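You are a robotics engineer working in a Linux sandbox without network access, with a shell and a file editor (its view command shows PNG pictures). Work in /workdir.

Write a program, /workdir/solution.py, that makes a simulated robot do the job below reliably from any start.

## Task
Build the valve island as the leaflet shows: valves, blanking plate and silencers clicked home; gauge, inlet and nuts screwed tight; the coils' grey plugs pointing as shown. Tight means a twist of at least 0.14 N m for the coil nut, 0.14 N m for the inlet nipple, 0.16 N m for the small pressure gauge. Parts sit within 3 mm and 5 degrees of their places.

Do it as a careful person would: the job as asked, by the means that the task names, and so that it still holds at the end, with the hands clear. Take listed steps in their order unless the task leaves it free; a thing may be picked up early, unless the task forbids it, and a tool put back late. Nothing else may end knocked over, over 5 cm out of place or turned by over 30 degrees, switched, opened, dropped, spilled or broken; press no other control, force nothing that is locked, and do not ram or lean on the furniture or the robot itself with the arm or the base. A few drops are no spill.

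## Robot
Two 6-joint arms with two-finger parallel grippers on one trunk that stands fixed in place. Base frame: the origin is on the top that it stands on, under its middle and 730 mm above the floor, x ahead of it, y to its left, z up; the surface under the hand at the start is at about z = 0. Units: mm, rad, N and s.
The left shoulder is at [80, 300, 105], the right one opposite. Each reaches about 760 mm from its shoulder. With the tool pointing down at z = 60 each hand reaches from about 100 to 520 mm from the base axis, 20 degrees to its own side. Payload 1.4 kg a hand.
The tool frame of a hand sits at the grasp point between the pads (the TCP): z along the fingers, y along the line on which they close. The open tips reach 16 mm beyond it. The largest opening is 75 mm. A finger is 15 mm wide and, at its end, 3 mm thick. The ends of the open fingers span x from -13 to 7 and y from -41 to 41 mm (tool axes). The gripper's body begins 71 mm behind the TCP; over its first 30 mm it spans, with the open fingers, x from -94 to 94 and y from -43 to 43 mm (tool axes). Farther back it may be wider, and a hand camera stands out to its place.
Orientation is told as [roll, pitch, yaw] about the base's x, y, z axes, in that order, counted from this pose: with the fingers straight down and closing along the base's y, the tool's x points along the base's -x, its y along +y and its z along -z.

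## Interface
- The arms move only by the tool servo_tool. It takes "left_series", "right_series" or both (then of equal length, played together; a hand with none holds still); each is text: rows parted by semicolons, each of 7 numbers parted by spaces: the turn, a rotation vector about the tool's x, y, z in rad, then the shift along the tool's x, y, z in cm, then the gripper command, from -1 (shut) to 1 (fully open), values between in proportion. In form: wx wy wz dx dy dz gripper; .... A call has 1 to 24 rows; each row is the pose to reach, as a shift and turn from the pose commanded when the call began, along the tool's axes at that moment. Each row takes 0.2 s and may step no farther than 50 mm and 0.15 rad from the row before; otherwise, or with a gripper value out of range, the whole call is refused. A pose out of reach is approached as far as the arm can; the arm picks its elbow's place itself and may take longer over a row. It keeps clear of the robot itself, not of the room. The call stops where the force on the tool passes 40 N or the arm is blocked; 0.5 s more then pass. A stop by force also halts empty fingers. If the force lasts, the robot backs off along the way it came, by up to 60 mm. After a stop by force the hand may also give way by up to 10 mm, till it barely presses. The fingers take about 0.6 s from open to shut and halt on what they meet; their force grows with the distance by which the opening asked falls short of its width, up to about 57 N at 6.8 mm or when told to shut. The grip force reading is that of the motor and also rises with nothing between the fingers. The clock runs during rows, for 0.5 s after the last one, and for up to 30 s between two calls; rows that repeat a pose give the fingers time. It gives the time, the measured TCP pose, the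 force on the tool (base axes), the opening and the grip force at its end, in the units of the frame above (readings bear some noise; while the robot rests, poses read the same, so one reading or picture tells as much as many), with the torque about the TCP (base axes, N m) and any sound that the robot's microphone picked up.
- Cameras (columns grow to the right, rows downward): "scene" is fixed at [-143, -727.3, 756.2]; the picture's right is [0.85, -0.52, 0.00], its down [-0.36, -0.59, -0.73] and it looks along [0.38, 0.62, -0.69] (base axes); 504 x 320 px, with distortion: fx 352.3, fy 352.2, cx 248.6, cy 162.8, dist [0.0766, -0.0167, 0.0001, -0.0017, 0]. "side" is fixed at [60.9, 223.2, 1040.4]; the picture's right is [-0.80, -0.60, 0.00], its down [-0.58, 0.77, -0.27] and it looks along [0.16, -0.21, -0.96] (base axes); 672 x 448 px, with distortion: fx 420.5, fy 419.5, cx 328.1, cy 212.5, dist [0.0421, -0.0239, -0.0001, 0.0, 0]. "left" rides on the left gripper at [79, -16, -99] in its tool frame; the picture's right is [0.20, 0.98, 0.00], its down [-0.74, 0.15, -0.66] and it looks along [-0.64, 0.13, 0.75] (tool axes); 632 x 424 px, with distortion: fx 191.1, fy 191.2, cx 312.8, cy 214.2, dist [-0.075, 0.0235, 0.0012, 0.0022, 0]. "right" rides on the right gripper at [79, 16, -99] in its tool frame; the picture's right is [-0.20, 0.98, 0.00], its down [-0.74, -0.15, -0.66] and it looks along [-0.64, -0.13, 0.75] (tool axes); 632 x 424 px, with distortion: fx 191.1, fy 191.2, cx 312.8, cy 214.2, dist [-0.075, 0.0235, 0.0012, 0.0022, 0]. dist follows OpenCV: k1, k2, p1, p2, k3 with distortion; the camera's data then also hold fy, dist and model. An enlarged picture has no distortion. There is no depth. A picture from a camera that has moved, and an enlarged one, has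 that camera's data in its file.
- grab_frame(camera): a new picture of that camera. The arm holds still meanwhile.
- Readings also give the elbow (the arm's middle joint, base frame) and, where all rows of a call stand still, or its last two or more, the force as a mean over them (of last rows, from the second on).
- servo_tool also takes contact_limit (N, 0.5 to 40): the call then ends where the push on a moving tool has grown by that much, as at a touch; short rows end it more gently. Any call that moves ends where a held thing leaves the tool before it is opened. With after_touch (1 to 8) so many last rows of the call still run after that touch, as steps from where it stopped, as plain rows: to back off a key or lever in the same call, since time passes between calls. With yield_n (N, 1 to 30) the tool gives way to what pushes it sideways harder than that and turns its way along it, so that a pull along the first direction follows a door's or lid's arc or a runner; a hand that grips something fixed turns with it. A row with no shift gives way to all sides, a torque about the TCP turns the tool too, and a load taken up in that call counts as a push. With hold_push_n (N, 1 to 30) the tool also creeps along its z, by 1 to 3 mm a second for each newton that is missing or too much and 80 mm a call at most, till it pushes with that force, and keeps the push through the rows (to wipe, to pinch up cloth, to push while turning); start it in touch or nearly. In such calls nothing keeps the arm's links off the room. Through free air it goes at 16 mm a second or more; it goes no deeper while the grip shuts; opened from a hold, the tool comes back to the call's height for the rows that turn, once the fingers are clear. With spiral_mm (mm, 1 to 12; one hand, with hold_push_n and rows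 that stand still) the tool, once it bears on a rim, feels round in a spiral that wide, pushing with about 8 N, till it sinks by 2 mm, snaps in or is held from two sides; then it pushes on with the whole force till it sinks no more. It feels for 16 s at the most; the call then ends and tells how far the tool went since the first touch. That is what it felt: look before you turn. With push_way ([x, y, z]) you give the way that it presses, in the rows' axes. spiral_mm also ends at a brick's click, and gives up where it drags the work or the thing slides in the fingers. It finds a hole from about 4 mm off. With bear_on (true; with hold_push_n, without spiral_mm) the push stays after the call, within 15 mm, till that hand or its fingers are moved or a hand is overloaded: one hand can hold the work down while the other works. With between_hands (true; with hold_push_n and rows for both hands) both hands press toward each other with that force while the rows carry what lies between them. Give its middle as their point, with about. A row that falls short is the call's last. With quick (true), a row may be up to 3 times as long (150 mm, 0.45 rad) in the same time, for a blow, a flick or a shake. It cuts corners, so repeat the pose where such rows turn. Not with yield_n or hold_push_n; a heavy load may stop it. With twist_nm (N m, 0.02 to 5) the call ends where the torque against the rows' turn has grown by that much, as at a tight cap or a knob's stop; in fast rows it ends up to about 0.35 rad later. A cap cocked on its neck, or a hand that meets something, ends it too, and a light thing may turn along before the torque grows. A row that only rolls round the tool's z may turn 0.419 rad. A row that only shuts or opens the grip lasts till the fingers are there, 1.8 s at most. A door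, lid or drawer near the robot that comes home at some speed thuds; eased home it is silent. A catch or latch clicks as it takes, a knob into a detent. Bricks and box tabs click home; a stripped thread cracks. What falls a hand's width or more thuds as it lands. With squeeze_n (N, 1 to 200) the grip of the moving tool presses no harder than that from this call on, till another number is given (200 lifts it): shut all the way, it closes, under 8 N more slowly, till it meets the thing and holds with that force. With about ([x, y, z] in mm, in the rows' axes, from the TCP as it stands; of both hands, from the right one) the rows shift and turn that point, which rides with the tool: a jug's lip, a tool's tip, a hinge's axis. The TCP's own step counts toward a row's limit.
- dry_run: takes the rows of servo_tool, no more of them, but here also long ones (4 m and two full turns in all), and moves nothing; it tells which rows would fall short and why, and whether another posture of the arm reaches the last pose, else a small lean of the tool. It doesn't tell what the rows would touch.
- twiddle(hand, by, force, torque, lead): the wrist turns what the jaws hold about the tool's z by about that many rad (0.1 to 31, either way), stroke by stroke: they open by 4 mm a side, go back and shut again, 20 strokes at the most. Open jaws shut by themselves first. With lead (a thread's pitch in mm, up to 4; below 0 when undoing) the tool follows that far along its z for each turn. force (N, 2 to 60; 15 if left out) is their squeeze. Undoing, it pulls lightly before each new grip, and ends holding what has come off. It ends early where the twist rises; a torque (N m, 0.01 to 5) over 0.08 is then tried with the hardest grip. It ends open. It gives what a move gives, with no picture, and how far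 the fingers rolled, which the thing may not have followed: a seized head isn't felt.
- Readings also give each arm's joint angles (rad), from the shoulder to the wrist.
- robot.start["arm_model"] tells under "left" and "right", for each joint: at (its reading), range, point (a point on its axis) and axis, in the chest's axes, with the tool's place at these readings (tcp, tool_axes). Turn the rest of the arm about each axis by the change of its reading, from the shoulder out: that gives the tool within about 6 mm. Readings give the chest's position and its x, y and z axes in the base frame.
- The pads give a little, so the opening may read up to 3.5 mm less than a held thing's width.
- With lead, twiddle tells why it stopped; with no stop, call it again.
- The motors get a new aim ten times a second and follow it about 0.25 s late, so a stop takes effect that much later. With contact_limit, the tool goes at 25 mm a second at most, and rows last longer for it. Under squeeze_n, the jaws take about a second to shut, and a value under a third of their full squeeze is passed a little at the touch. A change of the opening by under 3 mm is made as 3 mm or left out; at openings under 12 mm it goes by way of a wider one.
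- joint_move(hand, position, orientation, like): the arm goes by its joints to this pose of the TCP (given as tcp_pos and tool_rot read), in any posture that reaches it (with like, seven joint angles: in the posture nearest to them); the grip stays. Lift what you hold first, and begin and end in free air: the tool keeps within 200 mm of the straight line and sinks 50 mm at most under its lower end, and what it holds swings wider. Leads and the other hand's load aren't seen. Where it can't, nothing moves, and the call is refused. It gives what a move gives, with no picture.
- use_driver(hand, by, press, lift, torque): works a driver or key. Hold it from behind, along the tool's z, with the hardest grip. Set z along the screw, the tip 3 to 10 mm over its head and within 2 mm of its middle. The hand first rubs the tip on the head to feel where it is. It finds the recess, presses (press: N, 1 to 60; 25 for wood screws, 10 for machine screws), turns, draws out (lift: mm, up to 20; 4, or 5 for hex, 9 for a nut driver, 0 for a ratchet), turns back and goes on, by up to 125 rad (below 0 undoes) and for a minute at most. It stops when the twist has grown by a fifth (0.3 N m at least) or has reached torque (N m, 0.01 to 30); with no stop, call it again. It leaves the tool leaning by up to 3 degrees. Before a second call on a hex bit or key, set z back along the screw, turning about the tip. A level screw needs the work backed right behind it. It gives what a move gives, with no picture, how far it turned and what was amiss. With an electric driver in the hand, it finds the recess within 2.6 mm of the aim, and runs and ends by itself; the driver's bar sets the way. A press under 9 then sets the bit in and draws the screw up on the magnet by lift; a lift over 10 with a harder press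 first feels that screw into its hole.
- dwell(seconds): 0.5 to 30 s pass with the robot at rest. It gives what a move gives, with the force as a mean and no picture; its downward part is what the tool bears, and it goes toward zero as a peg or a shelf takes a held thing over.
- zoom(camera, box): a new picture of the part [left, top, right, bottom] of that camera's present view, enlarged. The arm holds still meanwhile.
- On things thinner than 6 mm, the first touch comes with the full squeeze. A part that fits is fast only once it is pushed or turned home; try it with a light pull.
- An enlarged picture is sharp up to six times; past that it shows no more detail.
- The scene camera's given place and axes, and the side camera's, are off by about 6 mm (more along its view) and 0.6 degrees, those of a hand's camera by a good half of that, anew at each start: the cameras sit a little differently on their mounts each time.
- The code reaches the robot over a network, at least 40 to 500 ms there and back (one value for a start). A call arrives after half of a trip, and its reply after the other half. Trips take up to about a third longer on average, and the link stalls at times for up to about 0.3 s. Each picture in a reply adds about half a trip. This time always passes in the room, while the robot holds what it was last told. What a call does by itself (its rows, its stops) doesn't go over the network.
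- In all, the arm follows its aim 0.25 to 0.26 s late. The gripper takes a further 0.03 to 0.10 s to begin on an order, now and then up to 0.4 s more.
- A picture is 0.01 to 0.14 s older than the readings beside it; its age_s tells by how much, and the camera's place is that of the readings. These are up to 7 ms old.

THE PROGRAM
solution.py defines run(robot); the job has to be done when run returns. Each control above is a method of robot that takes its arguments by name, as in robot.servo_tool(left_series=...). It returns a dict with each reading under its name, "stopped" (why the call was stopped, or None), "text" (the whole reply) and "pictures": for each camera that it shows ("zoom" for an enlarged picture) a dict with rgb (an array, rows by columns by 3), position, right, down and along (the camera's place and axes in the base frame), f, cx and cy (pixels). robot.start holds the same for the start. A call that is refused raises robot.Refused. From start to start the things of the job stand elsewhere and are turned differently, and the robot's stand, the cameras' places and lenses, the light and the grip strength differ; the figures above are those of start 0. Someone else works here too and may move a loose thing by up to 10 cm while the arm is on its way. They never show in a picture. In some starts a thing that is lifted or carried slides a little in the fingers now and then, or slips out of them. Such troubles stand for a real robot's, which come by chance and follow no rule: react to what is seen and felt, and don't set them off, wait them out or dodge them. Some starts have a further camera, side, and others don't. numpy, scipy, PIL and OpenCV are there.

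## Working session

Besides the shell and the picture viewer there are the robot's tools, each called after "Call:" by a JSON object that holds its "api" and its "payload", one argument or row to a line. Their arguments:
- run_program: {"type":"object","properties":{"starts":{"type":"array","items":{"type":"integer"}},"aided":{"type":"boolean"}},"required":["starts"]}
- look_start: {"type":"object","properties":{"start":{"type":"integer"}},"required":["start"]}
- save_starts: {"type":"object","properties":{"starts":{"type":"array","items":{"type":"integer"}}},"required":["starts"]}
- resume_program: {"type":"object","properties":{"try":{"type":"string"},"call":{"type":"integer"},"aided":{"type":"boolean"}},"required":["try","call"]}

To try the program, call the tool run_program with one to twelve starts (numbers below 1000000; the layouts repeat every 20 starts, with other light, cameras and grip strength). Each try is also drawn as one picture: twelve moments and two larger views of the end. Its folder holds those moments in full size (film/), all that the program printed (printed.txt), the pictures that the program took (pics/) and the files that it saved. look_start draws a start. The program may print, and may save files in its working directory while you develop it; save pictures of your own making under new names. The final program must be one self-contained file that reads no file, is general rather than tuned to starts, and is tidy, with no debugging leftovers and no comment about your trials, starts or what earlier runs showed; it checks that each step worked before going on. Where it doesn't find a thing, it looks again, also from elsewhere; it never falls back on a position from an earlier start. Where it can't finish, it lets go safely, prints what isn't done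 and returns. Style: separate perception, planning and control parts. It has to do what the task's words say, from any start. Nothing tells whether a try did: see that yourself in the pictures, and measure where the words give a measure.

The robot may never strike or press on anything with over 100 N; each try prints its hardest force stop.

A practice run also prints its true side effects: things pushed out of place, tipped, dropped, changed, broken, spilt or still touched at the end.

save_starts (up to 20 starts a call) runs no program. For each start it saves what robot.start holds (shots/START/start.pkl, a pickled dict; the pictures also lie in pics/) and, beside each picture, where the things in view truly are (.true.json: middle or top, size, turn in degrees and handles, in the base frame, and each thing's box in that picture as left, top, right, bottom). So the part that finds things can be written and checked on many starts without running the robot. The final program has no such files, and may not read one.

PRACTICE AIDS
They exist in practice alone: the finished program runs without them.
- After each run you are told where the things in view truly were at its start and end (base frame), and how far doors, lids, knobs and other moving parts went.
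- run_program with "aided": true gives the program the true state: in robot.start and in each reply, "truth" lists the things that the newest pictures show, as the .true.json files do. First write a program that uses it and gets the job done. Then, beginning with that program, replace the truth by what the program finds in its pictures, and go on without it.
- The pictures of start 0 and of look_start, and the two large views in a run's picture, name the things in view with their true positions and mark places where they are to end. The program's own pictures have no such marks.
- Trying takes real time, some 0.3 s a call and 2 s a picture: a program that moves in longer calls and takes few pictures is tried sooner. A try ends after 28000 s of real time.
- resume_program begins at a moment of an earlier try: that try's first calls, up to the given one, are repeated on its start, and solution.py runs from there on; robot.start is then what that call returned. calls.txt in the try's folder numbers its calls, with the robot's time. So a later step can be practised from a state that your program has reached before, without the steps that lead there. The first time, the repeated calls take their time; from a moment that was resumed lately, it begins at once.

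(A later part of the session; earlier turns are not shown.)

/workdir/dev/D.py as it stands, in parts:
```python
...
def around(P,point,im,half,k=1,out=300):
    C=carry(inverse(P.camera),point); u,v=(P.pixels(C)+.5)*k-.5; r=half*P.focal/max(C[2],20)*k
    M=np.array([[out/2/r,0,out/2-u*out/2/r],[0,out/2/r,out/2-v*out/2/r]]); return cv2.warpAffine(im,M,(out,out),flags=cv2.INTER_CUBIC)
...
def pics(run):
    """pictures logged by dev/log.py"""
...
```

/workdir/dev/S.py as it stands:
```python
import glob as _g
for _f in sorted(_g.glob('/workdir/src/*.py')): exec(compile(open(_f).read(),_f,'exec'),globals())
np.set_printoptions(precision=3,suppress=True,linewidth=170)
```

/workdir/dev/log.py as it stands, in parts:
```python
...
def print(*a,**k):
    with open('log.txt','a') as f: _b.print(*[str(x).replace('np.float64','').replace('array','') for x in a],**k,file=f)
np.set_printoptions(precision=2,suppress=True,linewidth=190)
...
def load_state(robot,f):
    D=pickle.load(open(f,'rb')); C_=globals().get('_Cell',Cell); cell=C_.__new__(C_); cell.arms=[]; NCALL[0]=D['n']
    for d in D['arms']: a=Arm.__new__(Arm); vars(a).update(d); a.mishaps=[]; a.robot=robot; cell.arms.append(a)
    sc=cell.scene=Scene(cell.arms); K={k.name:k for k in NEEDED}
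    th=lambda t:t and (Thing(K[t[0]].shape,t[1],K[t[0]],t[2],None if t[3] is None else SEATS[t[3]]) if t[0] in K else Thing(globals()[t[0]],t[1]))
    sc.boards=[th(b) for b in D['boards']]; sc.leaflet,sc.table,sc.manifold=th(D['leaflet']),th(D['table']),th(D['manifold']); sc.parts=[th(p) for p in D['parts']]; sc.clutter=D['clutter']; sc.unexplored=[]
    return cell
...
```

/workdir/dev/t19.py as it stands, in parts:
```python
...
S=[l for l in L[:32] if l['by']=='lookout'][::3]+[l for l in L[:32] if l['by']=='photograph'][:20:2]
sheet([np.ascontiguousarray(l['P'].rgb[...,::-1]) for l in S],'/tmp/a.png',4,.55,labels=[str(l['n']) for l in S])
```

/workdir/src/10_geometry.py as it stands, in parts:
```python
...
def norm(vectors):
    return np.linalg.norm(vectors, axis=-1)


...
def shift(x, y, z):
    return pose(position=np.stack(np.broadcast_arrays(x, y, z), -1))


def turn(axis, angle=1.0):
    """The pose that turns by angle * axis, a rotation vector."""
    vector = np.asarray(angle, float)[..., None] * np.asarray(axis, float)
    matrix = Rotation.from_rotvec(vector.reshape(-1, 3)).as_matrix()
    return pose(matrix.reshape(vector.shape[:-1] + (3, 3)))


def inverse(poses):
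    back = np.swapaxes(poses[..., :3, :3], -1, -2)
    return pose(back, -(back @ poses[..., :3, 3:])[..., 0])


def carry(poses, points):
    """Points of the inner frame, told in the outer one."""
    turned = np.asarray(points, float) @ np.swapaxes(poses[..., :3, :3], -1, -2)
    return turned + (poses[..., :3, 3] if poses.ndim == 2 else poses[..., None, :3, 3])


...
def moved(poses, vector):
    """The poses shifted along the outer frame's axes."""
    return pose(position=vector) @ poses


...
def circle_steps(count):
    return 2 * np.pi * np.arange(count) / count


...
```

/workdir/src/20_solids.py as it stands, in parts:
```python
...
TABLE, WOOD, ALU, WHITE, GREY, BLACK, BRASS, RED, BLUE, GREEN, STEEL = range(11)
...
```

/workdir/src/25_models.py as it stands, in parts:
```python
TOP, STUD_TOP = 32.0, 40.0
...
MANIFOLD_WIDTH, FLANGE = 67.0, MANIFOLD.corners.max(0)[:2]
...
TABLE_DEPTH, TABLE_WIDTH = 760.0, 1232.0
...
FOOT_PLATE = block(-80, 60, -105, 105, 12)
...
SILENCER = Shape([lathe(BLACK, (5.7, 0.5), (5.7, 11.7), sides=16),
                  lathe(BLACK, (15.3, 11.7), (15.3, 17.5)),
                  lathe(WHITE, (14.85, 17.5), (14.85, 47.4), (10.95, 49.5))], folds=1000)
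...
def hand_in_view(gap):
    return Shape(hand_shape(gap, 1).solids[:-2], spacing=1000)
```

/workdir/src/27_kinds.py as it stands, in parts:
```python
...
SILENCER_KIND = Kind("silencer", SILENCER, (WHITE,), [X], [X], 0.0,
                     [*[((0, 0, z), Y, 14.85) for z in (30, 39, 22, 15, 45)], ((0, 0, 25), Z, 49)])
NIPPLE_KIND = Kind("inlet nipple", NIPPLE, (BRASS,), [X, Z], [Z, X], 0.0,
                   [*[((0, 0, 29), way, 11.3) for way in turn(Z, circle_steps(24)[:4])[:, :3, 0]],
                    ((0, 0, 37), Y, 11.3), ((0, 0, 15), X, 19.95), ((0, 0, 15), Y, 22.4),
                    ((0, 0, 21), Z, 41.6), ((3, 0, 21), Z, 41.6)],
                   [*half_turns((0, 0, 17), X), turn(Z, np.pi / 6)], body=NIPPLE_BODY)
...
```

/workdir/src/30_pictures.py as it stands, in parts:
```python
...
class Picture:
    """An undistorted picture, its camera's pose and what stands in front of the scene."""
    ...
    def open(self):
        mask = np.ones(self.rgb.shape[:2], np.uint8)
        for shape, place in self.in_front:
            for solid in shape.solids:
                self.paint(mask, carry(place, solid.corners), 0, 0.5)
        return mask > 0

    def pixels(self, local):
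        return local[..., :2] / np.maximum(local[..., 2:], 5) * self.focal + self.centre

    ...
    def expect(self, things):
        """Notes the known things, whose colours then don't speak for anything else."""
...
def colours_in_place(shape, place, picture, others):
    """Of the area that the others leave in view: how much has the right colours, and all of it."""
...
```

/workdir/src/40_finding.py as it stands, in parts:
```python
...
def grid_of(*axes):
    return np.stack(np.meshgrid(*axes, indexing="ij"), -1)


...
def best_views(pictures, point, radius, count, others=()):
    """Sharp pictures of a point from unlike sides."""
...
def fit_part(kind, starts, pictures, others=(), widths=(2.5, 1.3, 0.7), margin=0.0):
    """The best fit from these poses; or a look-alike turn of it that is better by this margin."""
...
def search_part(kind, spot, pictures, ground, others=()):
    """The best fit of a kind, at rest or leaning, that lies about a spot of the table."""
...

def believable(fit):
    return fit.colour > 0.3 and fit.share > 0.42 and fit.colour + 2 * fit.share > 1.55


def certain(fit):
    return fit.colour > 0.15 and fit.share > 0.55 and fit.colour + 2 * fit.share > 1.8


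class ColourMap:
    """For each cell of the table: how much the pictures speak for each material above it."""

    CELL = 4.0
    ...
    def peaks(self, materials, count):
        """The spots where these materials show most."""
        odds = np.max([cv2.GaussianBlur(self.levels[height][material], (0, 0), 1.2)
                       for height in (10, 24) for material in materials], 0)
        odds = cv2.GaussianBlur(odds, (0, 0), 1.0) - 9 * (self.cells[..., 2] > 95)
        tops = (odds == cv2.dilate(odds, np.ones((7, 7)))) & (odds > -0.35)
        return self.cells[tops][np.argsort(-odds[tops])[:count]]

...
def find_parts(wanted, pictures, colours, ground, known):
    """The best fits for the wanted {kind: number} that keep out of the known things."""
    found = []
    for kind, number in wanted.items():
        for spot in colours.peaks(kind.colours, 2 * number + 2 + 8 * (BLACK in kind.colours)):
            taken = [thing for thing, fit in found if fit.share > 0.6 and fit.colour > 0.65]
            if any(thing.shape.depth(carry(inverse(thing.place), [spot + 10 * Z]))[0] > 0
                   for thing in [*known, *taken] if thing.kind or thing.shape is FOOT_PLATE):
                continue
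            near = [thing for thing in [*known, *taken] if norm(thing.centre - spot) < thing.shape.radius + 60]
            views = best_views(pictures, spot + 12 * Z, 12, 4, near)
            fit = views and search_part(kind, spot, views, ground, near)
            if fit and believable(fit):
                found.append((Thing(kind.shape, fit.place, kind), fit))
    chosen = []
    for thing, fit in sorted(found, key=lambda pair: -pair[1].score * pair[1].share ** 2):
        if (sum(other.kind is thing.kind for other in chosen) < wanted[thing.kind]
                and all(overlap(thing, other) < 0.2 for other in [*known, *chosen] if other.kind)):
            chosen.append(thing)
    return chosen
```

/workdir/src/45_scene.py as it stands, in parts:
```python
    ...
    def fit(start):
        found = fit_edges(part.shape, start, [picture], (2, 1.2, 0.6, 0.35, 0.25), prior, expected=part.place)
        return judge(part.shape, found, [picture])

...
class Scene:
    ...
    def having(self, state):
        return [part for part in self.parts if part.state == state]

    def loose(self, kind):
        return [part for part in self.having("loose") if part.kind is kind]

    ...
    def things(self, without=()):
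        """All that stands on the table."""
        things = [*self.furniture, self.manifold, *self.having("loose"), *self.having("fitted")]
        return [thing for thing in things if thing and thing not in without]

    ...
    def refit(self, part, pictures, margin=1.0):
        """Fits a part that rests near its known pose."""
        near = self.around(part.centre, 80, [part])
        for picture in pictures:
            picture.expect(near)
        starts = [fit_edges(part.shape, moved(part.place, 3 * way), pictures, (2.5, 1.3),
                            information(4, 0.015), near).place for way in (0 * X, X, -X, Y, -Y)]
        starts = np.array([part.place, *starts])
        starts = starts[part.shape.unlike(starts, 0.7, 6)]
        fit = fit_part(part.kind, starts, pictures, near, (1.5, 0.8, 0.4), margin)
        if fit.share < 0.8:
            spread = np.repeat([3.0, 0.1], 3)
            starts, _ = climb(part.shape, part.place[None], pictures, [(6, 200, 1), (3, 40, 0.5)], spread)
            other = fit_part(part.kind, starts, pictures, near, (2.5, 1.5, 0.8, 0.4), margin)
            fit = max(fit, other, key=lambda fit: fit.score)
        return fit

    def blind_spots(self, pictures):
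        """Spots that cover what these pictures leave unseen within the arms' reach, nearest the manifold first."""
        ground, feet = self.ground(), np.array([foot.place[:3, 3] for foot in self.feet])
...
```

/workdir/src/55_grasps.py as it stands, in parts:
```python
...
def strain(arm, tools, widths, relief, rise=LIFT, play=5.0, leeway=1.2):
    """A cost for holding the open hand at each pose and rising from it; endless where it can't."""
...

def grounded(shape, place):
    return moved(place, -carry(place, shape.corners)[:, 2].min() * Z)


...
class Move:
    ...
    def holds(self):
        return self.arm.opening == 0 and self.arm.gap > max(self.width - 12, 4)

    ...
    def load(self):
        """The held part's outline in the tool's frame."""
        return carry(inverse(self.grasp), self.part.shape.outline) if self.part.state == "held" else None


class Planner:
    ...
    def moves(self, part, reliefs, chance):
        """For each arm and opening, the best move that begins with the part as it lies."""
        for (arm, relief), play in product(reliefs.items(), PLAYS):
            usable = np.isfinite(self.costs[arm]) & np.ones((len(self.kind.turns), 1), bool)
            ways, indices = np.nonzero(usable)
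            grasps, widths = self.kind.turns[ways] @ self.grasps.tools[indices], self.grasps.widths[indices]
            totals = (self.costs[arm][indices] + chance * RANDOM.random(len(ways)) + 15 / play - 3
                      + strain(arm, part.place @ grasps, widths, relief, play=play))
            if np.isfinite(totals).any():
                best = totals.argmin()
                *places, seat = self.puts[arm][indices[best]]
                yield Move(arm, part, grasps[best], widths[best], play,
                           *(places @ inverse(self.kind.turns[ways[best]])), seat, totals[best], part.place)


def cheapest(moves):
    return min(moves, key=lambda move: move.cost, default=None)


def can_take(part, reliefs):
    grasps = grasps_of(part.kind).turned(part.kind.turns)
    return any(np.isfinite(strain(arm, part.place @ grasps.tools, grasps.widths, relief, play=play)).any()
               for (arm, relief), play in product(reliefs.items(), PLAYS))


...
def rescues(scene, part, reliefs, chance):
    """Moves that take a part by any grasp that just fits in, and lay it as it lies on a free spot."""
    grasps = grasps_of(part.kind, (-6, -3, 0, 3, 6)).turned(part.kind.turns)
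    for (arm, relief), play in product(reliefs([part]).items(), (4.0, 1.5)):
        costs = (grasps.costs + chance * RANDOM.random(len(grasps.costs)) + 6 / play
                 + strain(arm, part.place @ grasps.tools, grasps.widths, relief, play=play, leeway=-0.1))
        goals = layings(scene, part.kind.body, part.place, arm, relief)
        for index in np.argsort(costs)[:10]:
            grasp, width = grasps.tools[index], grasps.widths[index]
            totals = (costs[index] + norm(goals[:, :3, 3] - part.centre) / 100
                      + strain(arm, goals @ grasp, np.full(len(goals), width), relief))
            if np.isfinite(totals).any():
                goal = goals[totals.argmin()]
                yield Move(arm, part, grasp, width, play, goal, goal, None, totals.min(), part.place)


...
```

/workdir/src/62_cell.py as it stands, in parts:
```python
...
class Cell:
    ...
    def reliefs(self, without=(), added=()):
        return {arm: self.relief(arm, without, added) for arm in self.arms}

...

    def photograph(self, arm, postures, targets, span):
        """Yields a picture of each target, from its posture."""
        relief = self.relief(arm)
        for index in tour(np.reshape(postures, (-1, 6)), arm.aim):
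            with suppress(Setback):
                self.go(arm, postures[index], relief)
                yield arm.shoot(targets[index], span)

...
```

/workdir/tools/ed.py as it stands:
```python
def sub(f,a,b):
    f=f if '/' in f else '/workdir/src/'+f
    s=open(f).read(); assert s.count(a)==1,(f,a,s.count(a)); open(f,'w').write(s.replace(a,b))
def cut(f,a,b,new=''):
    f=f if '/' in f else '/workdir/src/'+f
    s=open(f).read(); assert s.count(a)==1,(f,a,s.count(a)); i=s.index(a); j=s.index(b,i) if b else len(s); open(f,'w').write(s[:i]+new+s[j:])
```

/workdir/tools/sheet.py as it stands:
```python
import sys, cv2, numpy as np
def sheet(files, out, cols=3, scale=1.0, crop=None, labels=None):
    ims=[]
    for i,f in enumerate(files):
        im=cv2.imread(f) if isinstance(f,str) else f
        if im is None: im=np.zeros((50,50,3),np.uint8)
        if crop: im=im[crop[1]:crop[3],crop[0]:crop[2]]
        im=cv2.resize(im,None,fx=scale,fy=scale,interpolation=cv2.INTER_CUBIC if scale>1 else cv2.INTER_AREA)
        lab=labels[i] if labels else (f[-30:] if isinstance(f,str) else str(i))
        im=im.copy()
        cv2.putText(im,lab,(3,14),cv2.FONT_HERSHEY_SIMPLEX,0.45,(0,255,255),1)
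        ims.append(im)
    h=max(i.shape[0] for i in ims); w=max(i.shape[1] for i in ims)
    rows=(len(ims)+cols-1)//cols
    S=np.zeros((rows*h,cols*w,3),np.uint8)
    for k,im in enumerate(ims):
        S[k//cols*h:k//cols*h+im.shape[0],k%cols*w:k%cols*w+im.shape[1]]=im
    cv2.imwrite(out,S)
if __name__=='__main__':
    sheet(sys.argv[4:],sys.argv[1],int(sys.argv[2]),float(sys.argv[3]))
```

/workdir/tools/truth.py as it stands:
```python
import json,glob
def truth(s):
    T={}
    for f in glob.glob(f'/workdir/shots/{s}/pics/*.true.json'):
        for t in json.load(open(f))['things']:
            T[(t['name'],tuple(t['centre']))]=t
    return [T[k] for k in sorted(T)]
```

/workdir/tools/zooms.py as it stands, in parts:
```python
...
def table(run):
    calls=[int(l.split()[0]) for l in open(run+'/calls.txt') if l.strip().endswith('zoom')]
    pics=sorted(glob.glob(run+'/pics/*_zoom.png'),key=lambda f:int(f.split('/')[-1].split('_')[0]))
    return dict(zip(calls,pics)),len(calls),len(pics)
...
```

```bash
cd /workdir && sed -n '/^\[481/,$p' runs/051_start1217/log.txt | cut -c1-170 | head -24; cat > dev/t23.py <<'EOF'
from D import *
run,lo,hi=sys.argv[1],int(sys.argv[2]),int(sys.argv[3]); pt=np.array(eval(sys.argv[4]),float)
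L=[l for l in pics(run) if lo<=l['n']<=hi]
ims=[]
for l in L:
    P=l['P']; c=carry(inverse(P.camera),pt)
    if c[2]>20 and P.holds(P.pixels(c),30):
        im=around(P,pt,np.ascontiguousarray(P.rgb[...,::-1]),70,1,300); cv2.putText(im,str(P.n),(3,15),0,.5,(0,255,255)); ims.append(im)
ims=ims[:10]; ims+=[ims[0]*0]*(-len(ims)%5)
cv2.imwrite('/tmp/a.png',np.vstack([np.hstack(ims[i:i+5]) for i in range(0,len(ims),5)]))
EOF
cd dev && python t23.py 051_start1217 500 545 "[350,-43,40]"
```

```text
[481 t602] silencer r SEAT c4 w15 [45. 45.] [ 390. -185.    7.]
    refit 0.80 0.79 d5.1 gap13.3
  GO FAILED TEST DROP at [ 95. -20. 119.] right [ 0.3   0.25  1.85  0.86 -0.77  1.3 ] [ 0.3   0.45  1.76  1.05 -0.77  1.3 ] by hover
silencer: TEST DROP at [ 95. -20. 119.]
silencer: the silencer is not where it was
    seated 0.25 0.24 z2.4 yaw0.1 seated 0.16 0.02 z13.2 yaw-3.7 seated 0.24 -0.08 z10.7 yaw-0.1 seated 0.21 -0.36 z3.5 yaw-1.5
  searched [515] [[344. -55.  54.]] missing []
   near []
   vanished []
check silencer 
  searched [532] [[ 75. -44.  15.]] missing []
   near []
slid r [254. -49.] 9 -> [245. -50.] 18 got [250. -49.] 13
[547 t697] silencer l stage [269.  91.   8.] c10 w15 [5. 0.] [228. 258.  17.]
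silencer: the silencer is not where it was
    refit 0.61 0.08 d6.4
  searched [640] [[228. 258.  17.]] missing []
   near [('silencer', ([-111.,  -23.,   37.]), 95)]
check silencer 
[640 t780] silencer l stage [273.  75.   8.] c12 w15 [5. 0.] [146. -96.  37.]
silencer: the silencer is not where it was
    refit 0.30 0.18 d14.8
  searched [657] [[146. -96.  37.]] missing []
   near []
```

View /tmp/a.png

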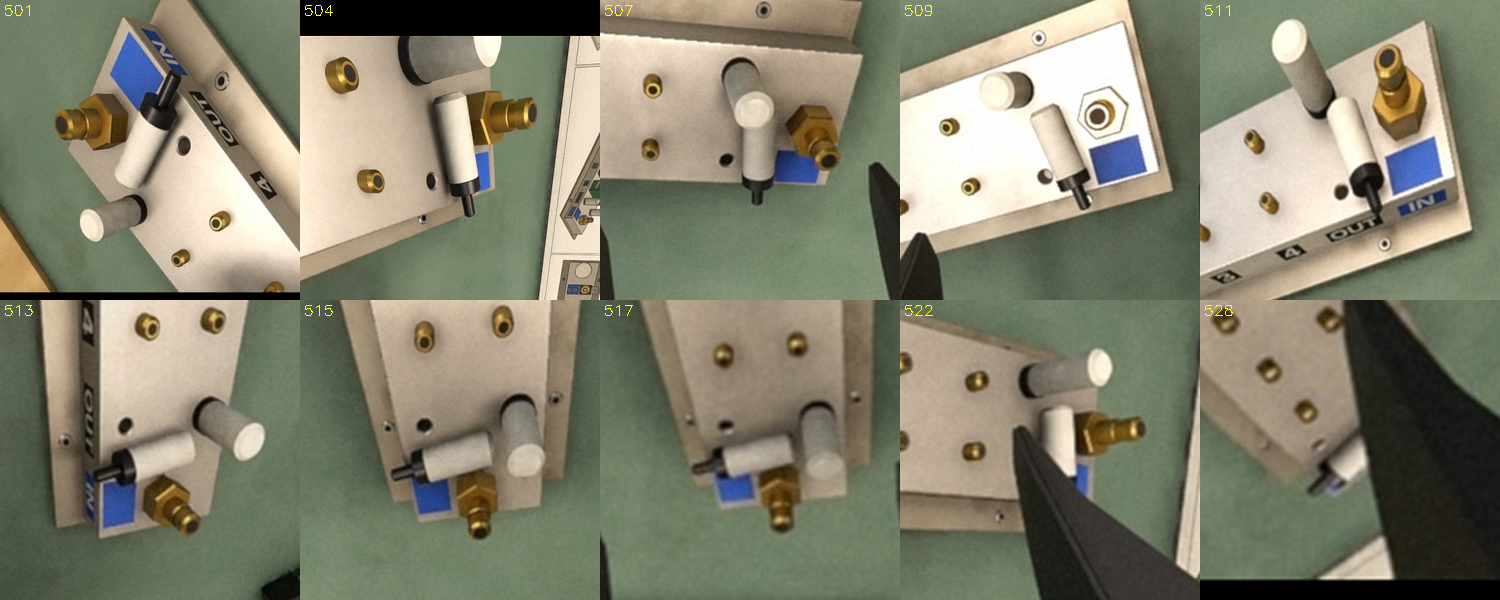

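```bash
cd /workdir/dev && cat > H.py <<'EOF'
import sys,time,pickle,glob,builtins; sys.path[:0]=['/workdir/tools','/workdir/dev']
exec(''.join(open(f).read()+'\n' for f in sorted(glob.glob('/workdir/src/*.py'))))
exec(open('/workdir/dev/log.py').read()); print=builtins.print
def pics(run,lo=0,hi=1e9,by=None):
    out=[]
    for l in pickle.load(open(f'/workdir/runs/{run}/pics.pkl','rb')):
        if lo<=l['n']<=hi and by in(None,l['by']):
            d=dict(l['pic']); d['rgb']=np.ascontiguousarray(cv2.imdecode(d['rgb'],1)[...,::-1]); P=Picture(d,l['camera'],l['gains'])
            P.in_front=[(hand_in_view(round(l['gap'],1)),inverse(l['mount']))]; P.n=l['n']; P.joints=l['joints']; out.append(P)
    return out
def state(run,name): return load_state(None,f'/workdir/runs/{run}/{name}.st')
EOF
cat ../runs/051_start1217/states.txt | tr '\n' ';'; cat > t24.py <<'EOF'
exec(open('H.py').read())
run='051_start1217'; c=state(run,'m522' if 0 else sys.argv[1]); sc=c.scene
for p in sc.loose(SILENCER_KIND): print(p.centre); sc.parts.remove(p)
P=pics(run,508,515); print([p.n for p in P])
known=sc.things()
for p in P: p.expect(known)
ground=sc.ground(); far,middle,_=sc.table.place[:3,3]
col=ColourMap(P,ground,(60,middle-TABLE_WIDTH/2),(far,middle+TABLE_WIDTH/2))
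print('white',col.peaks((WHITE,),6).round()); print('black',col.peaks((BLACK,),10).round())
for spot in ([350,-43,32],[350,-65,32]):
    spot=np.array(spot,float); near=[t for t in known if norm(t.centre-spot)<t.shape.radius+60]
    views=best_views(P,spot+12*Z,12,4,near); f=search_part(SILENCER_KIND,spot,views,ground,near)
    print(len(views),carry(f.place,SILENCER.centre),round(f.share,2),round(f.colour,2),round(f.score))
starts=np.array([shift(350,-43,40)@turn(Z,a)@turn(Y,np.pi/2)@inverse(shift(*SILENCER.centre)) for a in circle_steps(24)])
f=fit_part(SILENCER_KIND,starts,views,near); print(carry(f.place,SILENCER.centre),round(f.share,2),round(f.colour,2),round(f.score))
EOF
python t24.py $(grep -o "m5[0-9]*" ../runs/051_start1217/states.txt | head -1)
```

```text
state a call 135;state b165 call 165;state s0 call 283;state m304 call 304;state m324 call 324;state s1 call 427;state s2 call 451;state m462 call 462;state m481 call 481;state go492 call 492;state m522 call 522;state b547 call 547;state m640 call 640;state m657 call 657;state m762 call 762;state b854 call 854;state m946 call 946;state m1029 call 1029;state b1039 call 1039;state m1055 call 1055;state b1066 call 1066;state m1089 call 1089;[ 75.08 -43.93  15.1 ]
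[509, 511, 513, 515]
white [[144. -72.  60.]
 [ 60. -44.   0.]
 [ 60. -12.   0.]
 [176. -68.  32.]
 [240. -72.  32.]
 [ 88. -88.   0.]]
black [[ 100.  -68.    0.]
 [ 160.  -68.   32.]
 [ 592.  572.    0.]
 [ 732.  576.    0.]
 [ 732.  488.    0.]
 [ 732.  536.    0.]
 [ 732.  460.    0.]
 [ 708. -588.    0.]
 [ 640.  572.    0.]
 [  60.  -12.    0.]]
4 [352.74 -39.1   41.01] 0.81 0.26 1035
4 [356.6  -37.73  38.51] 0.0 0.0 0
[353.33 -40.48  40.94] 0.68 0.19 756
```

```bash
cd /workdir/dev && cat > t24.py <<'EOF'
exec(open('H.py').read())
for run,st,lo,hi,true in [('051_start1217','m522',508,515,[350,-43]),('051_start1217','m522',500,515,[350,-43]),('051_start1217','m640',560,640,[350,-43])]:
    c=state(run,st); sc=c.scene
    P=pics(run,lo,hi,'photograph' if lo!=500 else None); print(len(P))
    for p in sc.loose(SILENCER_KIND): sc.parts.remove(p)
    known=sc.things()
    for p in P: p.expect(known)
    ground=sc.ground(); far,middle,_=sc.table.place[:3,3]
    col=ColourMap(P,ground,(60,middle-TABLE_WIDTH/2),(far,middle+TABLE_WIDTH/2))
    for m in (WHITE,BLACK):
        pk=col.peaks((m,),200); loc=carry(inverse(sc.manifold.place),pk); on=(np.abs(loc[:,:2])<FLANGE).all(1)
        print(m,len(pk),[(int(i),loc[i].round().tolist()) for i in np.flatnonzero(on)])
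    t=time.time(); n=0; out=[]
    for spot in carry(sc.manifold.place,grid_of(np.arange(-132,133,24),[-24,0,24],[TOP]).reshape(-1,3)):
        near=[t for t in known if norm(t.centre-spot)<t.shape.radius+60]
        views=best_views(P,spot+12*Z,12,4,near); f=views and search_part(SILENCER_KIND,spot,views,ground,near)
        if f and f.share: out.append((carry(inverse(sc.manifold.place)@f.place,SILENCER.centre).round().tolist(),round(f.share,2),round(f.colour,2),round(f.score)))
    print(round(time.time()-t),str(out).replace('np.float64',''))
EOF
python t24.py
```

```text
4
3 200 [(0, [-112.0, -5.0, 60.0]), (3, [-80.0, -7.0, 32.0]), (4, [-17.0, -21.0, 32.0]), (6, [20.0, -19.0, 32.0]), (7, [94.0, -11.0, 32.0]), (10, [56.0, -21.0, 32.0]), (11, [58.0, 15.0, 32.0])]
5 200 [(1, [-96.0, -4.0, 32.0])]
3 [([-110.0, -10.0, 66.0], (0.37), (0.78), 424), ([-106.0, -10.0, 70.0], (0.39), (0.8), 447), ([-106.0, -5.0, 80.0], (0.35), (0.9), 406), ([-91.0, -8.0, 48.0], (0.32), (0.56), 206), ([-91.0, -10.0, 76.0], (0.4), (0.52), 353), ([-96.0, 0.0, 85.0], (0.33), (0.68), 259), ([-72.0, -4.0, 46.0], (0.24), (0.51), 100), ([-78.0, -3.0, 52.0], (0.31), (0.48), 173), ([-73.0, -0.0, 56.0], (0.3), (0.35), 97), ([-69.0, -5.0, 45.0], (0.24), (0.51), 99), ([99.0, -7.0, 41.0], (0.8), (0.27), 1041), ([99.0, -7.0, 41.0], (0.81), (0.27), 1044)]
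7
3 200 [(0, [-112.0, -5.0, 60.0]), (3, [-84.0, -6.0, 32.0]), (5, [-48.0, -8.0, 32.0]), (6, [-19.0, -5.0, 32.0]), (9, [94.0, -11.0, 32.0]), (12, [56.0, -17.0, 32.0])]
5 200 [(1, [-96.0, -4.0, 32.0])]
3 [([-107.0, -3.0, 79.0], (0.34), (0.88), 395), ([-110.0, -13.0, 66.0], (0.41), (0.71), 430), ([-106.0, 0.0, 64.0], (0.37), (0.78), 356), ([-73.0, -8.0, 47.0], (0.27), (0.49), 144), ([-109.0, -6.0, 79.0], (0.35), (0.87), 390), ([-92.0, -10.0, 86.0], (0.31), (0.74), 269), ([-77.0, -0.0, 48.0], (0.29), (0.41), 95), ([-81.0, -4.0, 48.0], (0.25), (0.41), 34), ([-77.0, 0.0, 49.0], (0.3), (0.37), 71)]
39
3 198 [(0, [-122.0, -3.0, 60.0]), (4, [-57.0, -10.0, 32.0]), (6, [95.0, -10.0, 32.0]), (8, [-16.0, 8.0, 32.0]), (182, [21.0, 8.0, 32.0]), (183, [17.0, -8.0, 32.0])]
5 174 [(169, [103.0, -28.0, 32.0])]
4 [([-119.0, -2.0, 62.0], (0.35), (0.52), 316), ([-121.0, 1.0, 63.0], (0.43), (0.53), 421), ([-124.0, -6.0, 68.0], (0.31), (0.66), 233), ([-121.0, 1.0, 64.0], (0.4), (0.51), 376), ([-120.0, -2.0, 68.0], (0.37), (0.44), 263), ([-113.0, 3.0, 66.0], (0.33), (0.34), 153), ([99.0, -8.0, 40.0], (0.81), (0.33), 948)]
```

```bash
cd /workdir/dev && cat ../runs/051_start1214/states.txt | tr '\n' ';'; cat > t25.py <<'EOF'
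exec(open('H.py').read())
c=state('051_start1214',sys.argv[1]); sc=c.scene; p=sc.loose(NIPPLE_KIND)[0]; print(p.centre,sc.manifold.place[:2,3])
print(can_take(p,c.reliefs([p])),can_take(p,c.reliefs([p,sc.manifold,*sc.having('fitted')])))
print(cheapest(rescues(sc,p,lambda w=():c.reliefs([*w,sc.manifold]),.1)) is not None)
for m in rescues(sc,p,c.reliefs,.1): print('rescue',m.cost)
# reach map for a lying nipple on a bare table
rel=c.reliefs([sc.manifold,*sc.parts])
p0=p.place.copy()
for y in range(-200,201,20):
    row=''
    for x in range(60,221,20):
        p.place=moved(p0,np.array([x,y,0])-carry(p0,p.shape.centre)*[1,1,0]); row+='#' if can_take(p,rel) else '.'
    print('%4d'%y,row)
EOF
python t25.py $(grep -o "b3[0-9]*" ../runs/051_start1214/states.txt | head -1)
```

```text
state a call 137;state b153 call 153;state go165 call 165;state m196 call 196;state s0 call 281;state m302 call 302;state go315 call 315;state m339 call 339;state b349 call 349;state b359 call 359;state b369 call 369;state b379 call 379;state b389 call 389;state b399 call 399;[114.83 146.99  13.92] [228.9   26.34]
False False
False
-200 .....####
-180 .....####
-160 ....#####
-140 #########
-120 #########
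-100 #########
 -80 #########
 -60 #########
 -40 #########
 -20 .########
   0 .########
  20 #########
  40 #########
  60 #########
  80 #########
 100 #########
 120 #########
 140 #########
 160 ....#####
 180 .....####
 200 .....####
```

```bash
cd /workdir; grep -rhi -o "short by[^;]*\|joint [0-9] at its end\|would [a-z ]*itself[a-z ]*\|keeps clear[a-z ]*\|robot's own[a-z ]*" runs/0[2-5]*/log.txt | sed 's/[0-9.]\+ mm.*//' | sort | uniq -c | sort -rn | head; grep -rh "out of reach" runs/0[2-5]*/log.txt | grep -v "joint [0-9] at its end" | cut -c1-260 | head -8; grep "out of reach" runs/051_start1214/log.txt | cut -c1-300
```

```text
     12 joint 4 at its end
      4 short by 5.>> ANCHOR REFUSED
      3 short by 5.>>
      2 short by 6.>>
      2 short by 11>>
      1 short by >>
      1 short by 9.>>
      1 short by 8.>>
      1 short by 7>
      1 short by 7.>>
  GO FAILED the right arm was stopped: out of reach right [-0.08 -0.74  1.38  1.46  0.02 -0.13] [ 0.95 -0.07  2.13  1.12 -0.04 -1.73] by hover
red valve: the right arm was stopped: out of reach
  GO FAILED the right arm was stopped: out of reach right [ 2.97 -0.7   2.06  3.21  0.16  3.02] [ 1.16 -0.12  2.15  1.08  0.01 -1.46] by hover
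red valve: the right arm was stopped: out of reach
  GO FAILED the left arm was stopped: out of reach left [ 1.61 -0.16  2.46  1.16  0.5  -0.82] [ 1.61 -0.11  2.47  1.16  0.51 -0.82] by hover
red valve: the left arm was stopped: out of reach
  GO FAILED the left arm was stopped: out of reach left [ 1.6  -0.16  2.46  1.16  0.5  -0.83] [ 1.58 -0.13  2.48  1.15  0.52 -0.85] by hover
red valve: the left arm was stopped: out of reach
    <<8 left hand out of reach, approached as far as the arm can: row 4 (row 4: joint 4 at its end (1 is at the shoulder); short>>
```

```bash
cd /workdir && grep -rh "out of reach, approached" runs/0[1-5]*/log.txt runs/0[1-5]*/printed.txt 2>/dev/null | grep -o "(row [0-9]*: [^;>]*" | sed 's/(row [0-9]*: //' | sort | uniq -c | sort -rn | head; grep -l "FOOT_GUARD" dev/*.py backup/*/*.py | head -5; grep -n "8\b" runs/051_start1214/calls.txt | head -2; sed -n 1,10p runs/051_start1214/calls.txt | cut -c1-200
```

```text
     25 the arm would meet the robot's body
     12 joint 4 at its end (1 is at the shoulder)
dev/good_037_dev.py
backup/src_037/25_models.py
backup/src_037/45_scene.py
backup/src_043/25_models.py
backup/src_043/45_scene.py
5:5 7.8 s zoom
8:8 10.9 s servo_tool
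1 2.2 s servo_tool
2 4.4 s servo_tool
3 6.3 s servo_tool
4 7.7 s servo_tool
5 7.8 s zoom
6 9.2 s servo_tool
7 9.3 s zoom
8 10.9 s servo_tool
9 11.7 s joint_move
10 11.7 s zoom
```

```bash
cd /workdir && cat > /tmp/e4.py <<'EOF'
from ed import *
sub('40_finding.py','''def believable(fit):
    return fit.colour > 0.3 and fit.share > 0.42 and fit.colour + 2 * fit.share > 1.55


def certain(fit):
    return fit.colour > 0.15 and fit.share > 0.55 and fit.colour + 2 * fit.share > 1.8
''','''def certain(fit):
    return fit.colour > 0.1 and fit.share > 0.55 and fit.colour + 2 * fit.share > 1.8


def believable(fit):
    return certain(fit) or fit.colour > 0.3 and fit.share > 0.42 and fit.colour + 2 * fit.share > 1.55
''')
sub('40_finding.py','''2 * number + 2 + 8 * (BLACK in kind.colours)):''','''2 * number + 10):''')
sub('40_finding.py','''                   for thing in [*known, *taken] if thing.kind or thing.shape is FOOT_PLATE):''','''                   for thing in [*known, *taken] if thing.kind or thing.shape in (FOOT_PLATE, POLE_GUARD)):''')
sub('45_scene.py','''            fit = max(fit, other, key=lambda fit: fit.score)
        return fit
''','''            fit = max(fit, other, key=lambda fit: fit.score)
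        right, seen = np.sum([colours_in_place(part.shape, fit.place, picture, near) for picture in pictures], 0)
        fit.colour = max(fit.colour, right / max(seen, 50.0))
        return fit
''')
sub('55_grasps.py','''def grounded(shape, place):''','''def closing_cost(arm, tools, widths, relief):
    """A cost for each pose at which the fingers, shutting, would meet something else first."""
    return 8 * np.isinf(strain(arm, tools, widths, relief, play=0.5, leeway=-0.1))


def grounded(shape, place):''')
sub('55_grasps.py','''            if np.isfinite(totals).any():
                best = totals.argmin()
                *places''','''            fine = np.isfinite(totals)
            if fine.any():
                totals[fine] += closing_cost(arm, part.place @ grasps[fine], widths[fine], relief)
                best = totals.argmin()
                *places''')
sub('55_grasps.py','''                 + strain(arm, part.place @ grasps.tools, grasps.widths, relief, play=play, leeway=-0.1))
''','''                 + strain(arm, part.place @ grasps.tools, grasps.widths, relief, play=play, leeway=-0.1)
                 + closing_cost(arm, part.place @ grasps.tools, grasps.widths, relief))
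''')
EOF
PYTHONPATH=tools python /tmp/e4.py; grep -n "POLE" src/*.py; sed -n '/^def find_parts/,$p' src/40_finding.py
```

```text
src/25_models.py:45:POLE = Shape([lathe(BLACK, (100, 0), (100, 900), sides=12)], spacing=1000)
src/40_finding.py:255:                   for thing in [*known, *taken] if thing.kind or thing.shape in (FOOT_PLATE, POLE_GUARD)):
src/45_scene.py:52:        self.barriers = [Thing(POLE, np.eye(4)), *[Thing(FOOT_GUARD, foot.place) for foot in self.feet]]
def find_parts(wanted, pictures, colours, ground, known):
    """The best fits for the wanted {kind: number} that keep out of the known things."""
    found = []
    for kind, number in wanted.items():
        for spot in colours.peaks(kind.colours, 2 * number + 10):
            taken = [thing for thing, fit in found if fit.share > 0.6 and fit.colour > 0.65]
            if any(thing.shape.depth(carry(inverse(thing.place), [spot + 10 * Z]))[0] > 0
                   for thing in [*known, *taken] if thing.kind or thing.shape in (FOOT_PLATE, POLE_GUARD)):
                continue
            near = [thing for thing in [*known, *taken] if norm(thing.centre - spot) < thing.shape.radius + 60]
            views = best_views(pictures, spot + 12 * Z, 12, 4, near)
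            fit = views and search_part(kind, spot, views, ground, near)
            if fit and believable(fit):
                found.append((Thing(kind.shape, fit.place, kind), fit))
    chosen = []
    for thing, fit in sorted(found, key=lambda pair: -pair[1].score * pair[1].share ** 2):
        if (sum(other.kind is thing.kind for other in chosen) < wanted[thing.kind]
                and all(overlap(thing, other) < 0.2 for other in [*known, *chosen] if other.kind)):
            chosen.append(thing)
    return chosen
```

```bash
cd /workdir/dev && python t23.py 051_start1217 500 545 "[75,-44,10]"
```

```text
(no output)
```

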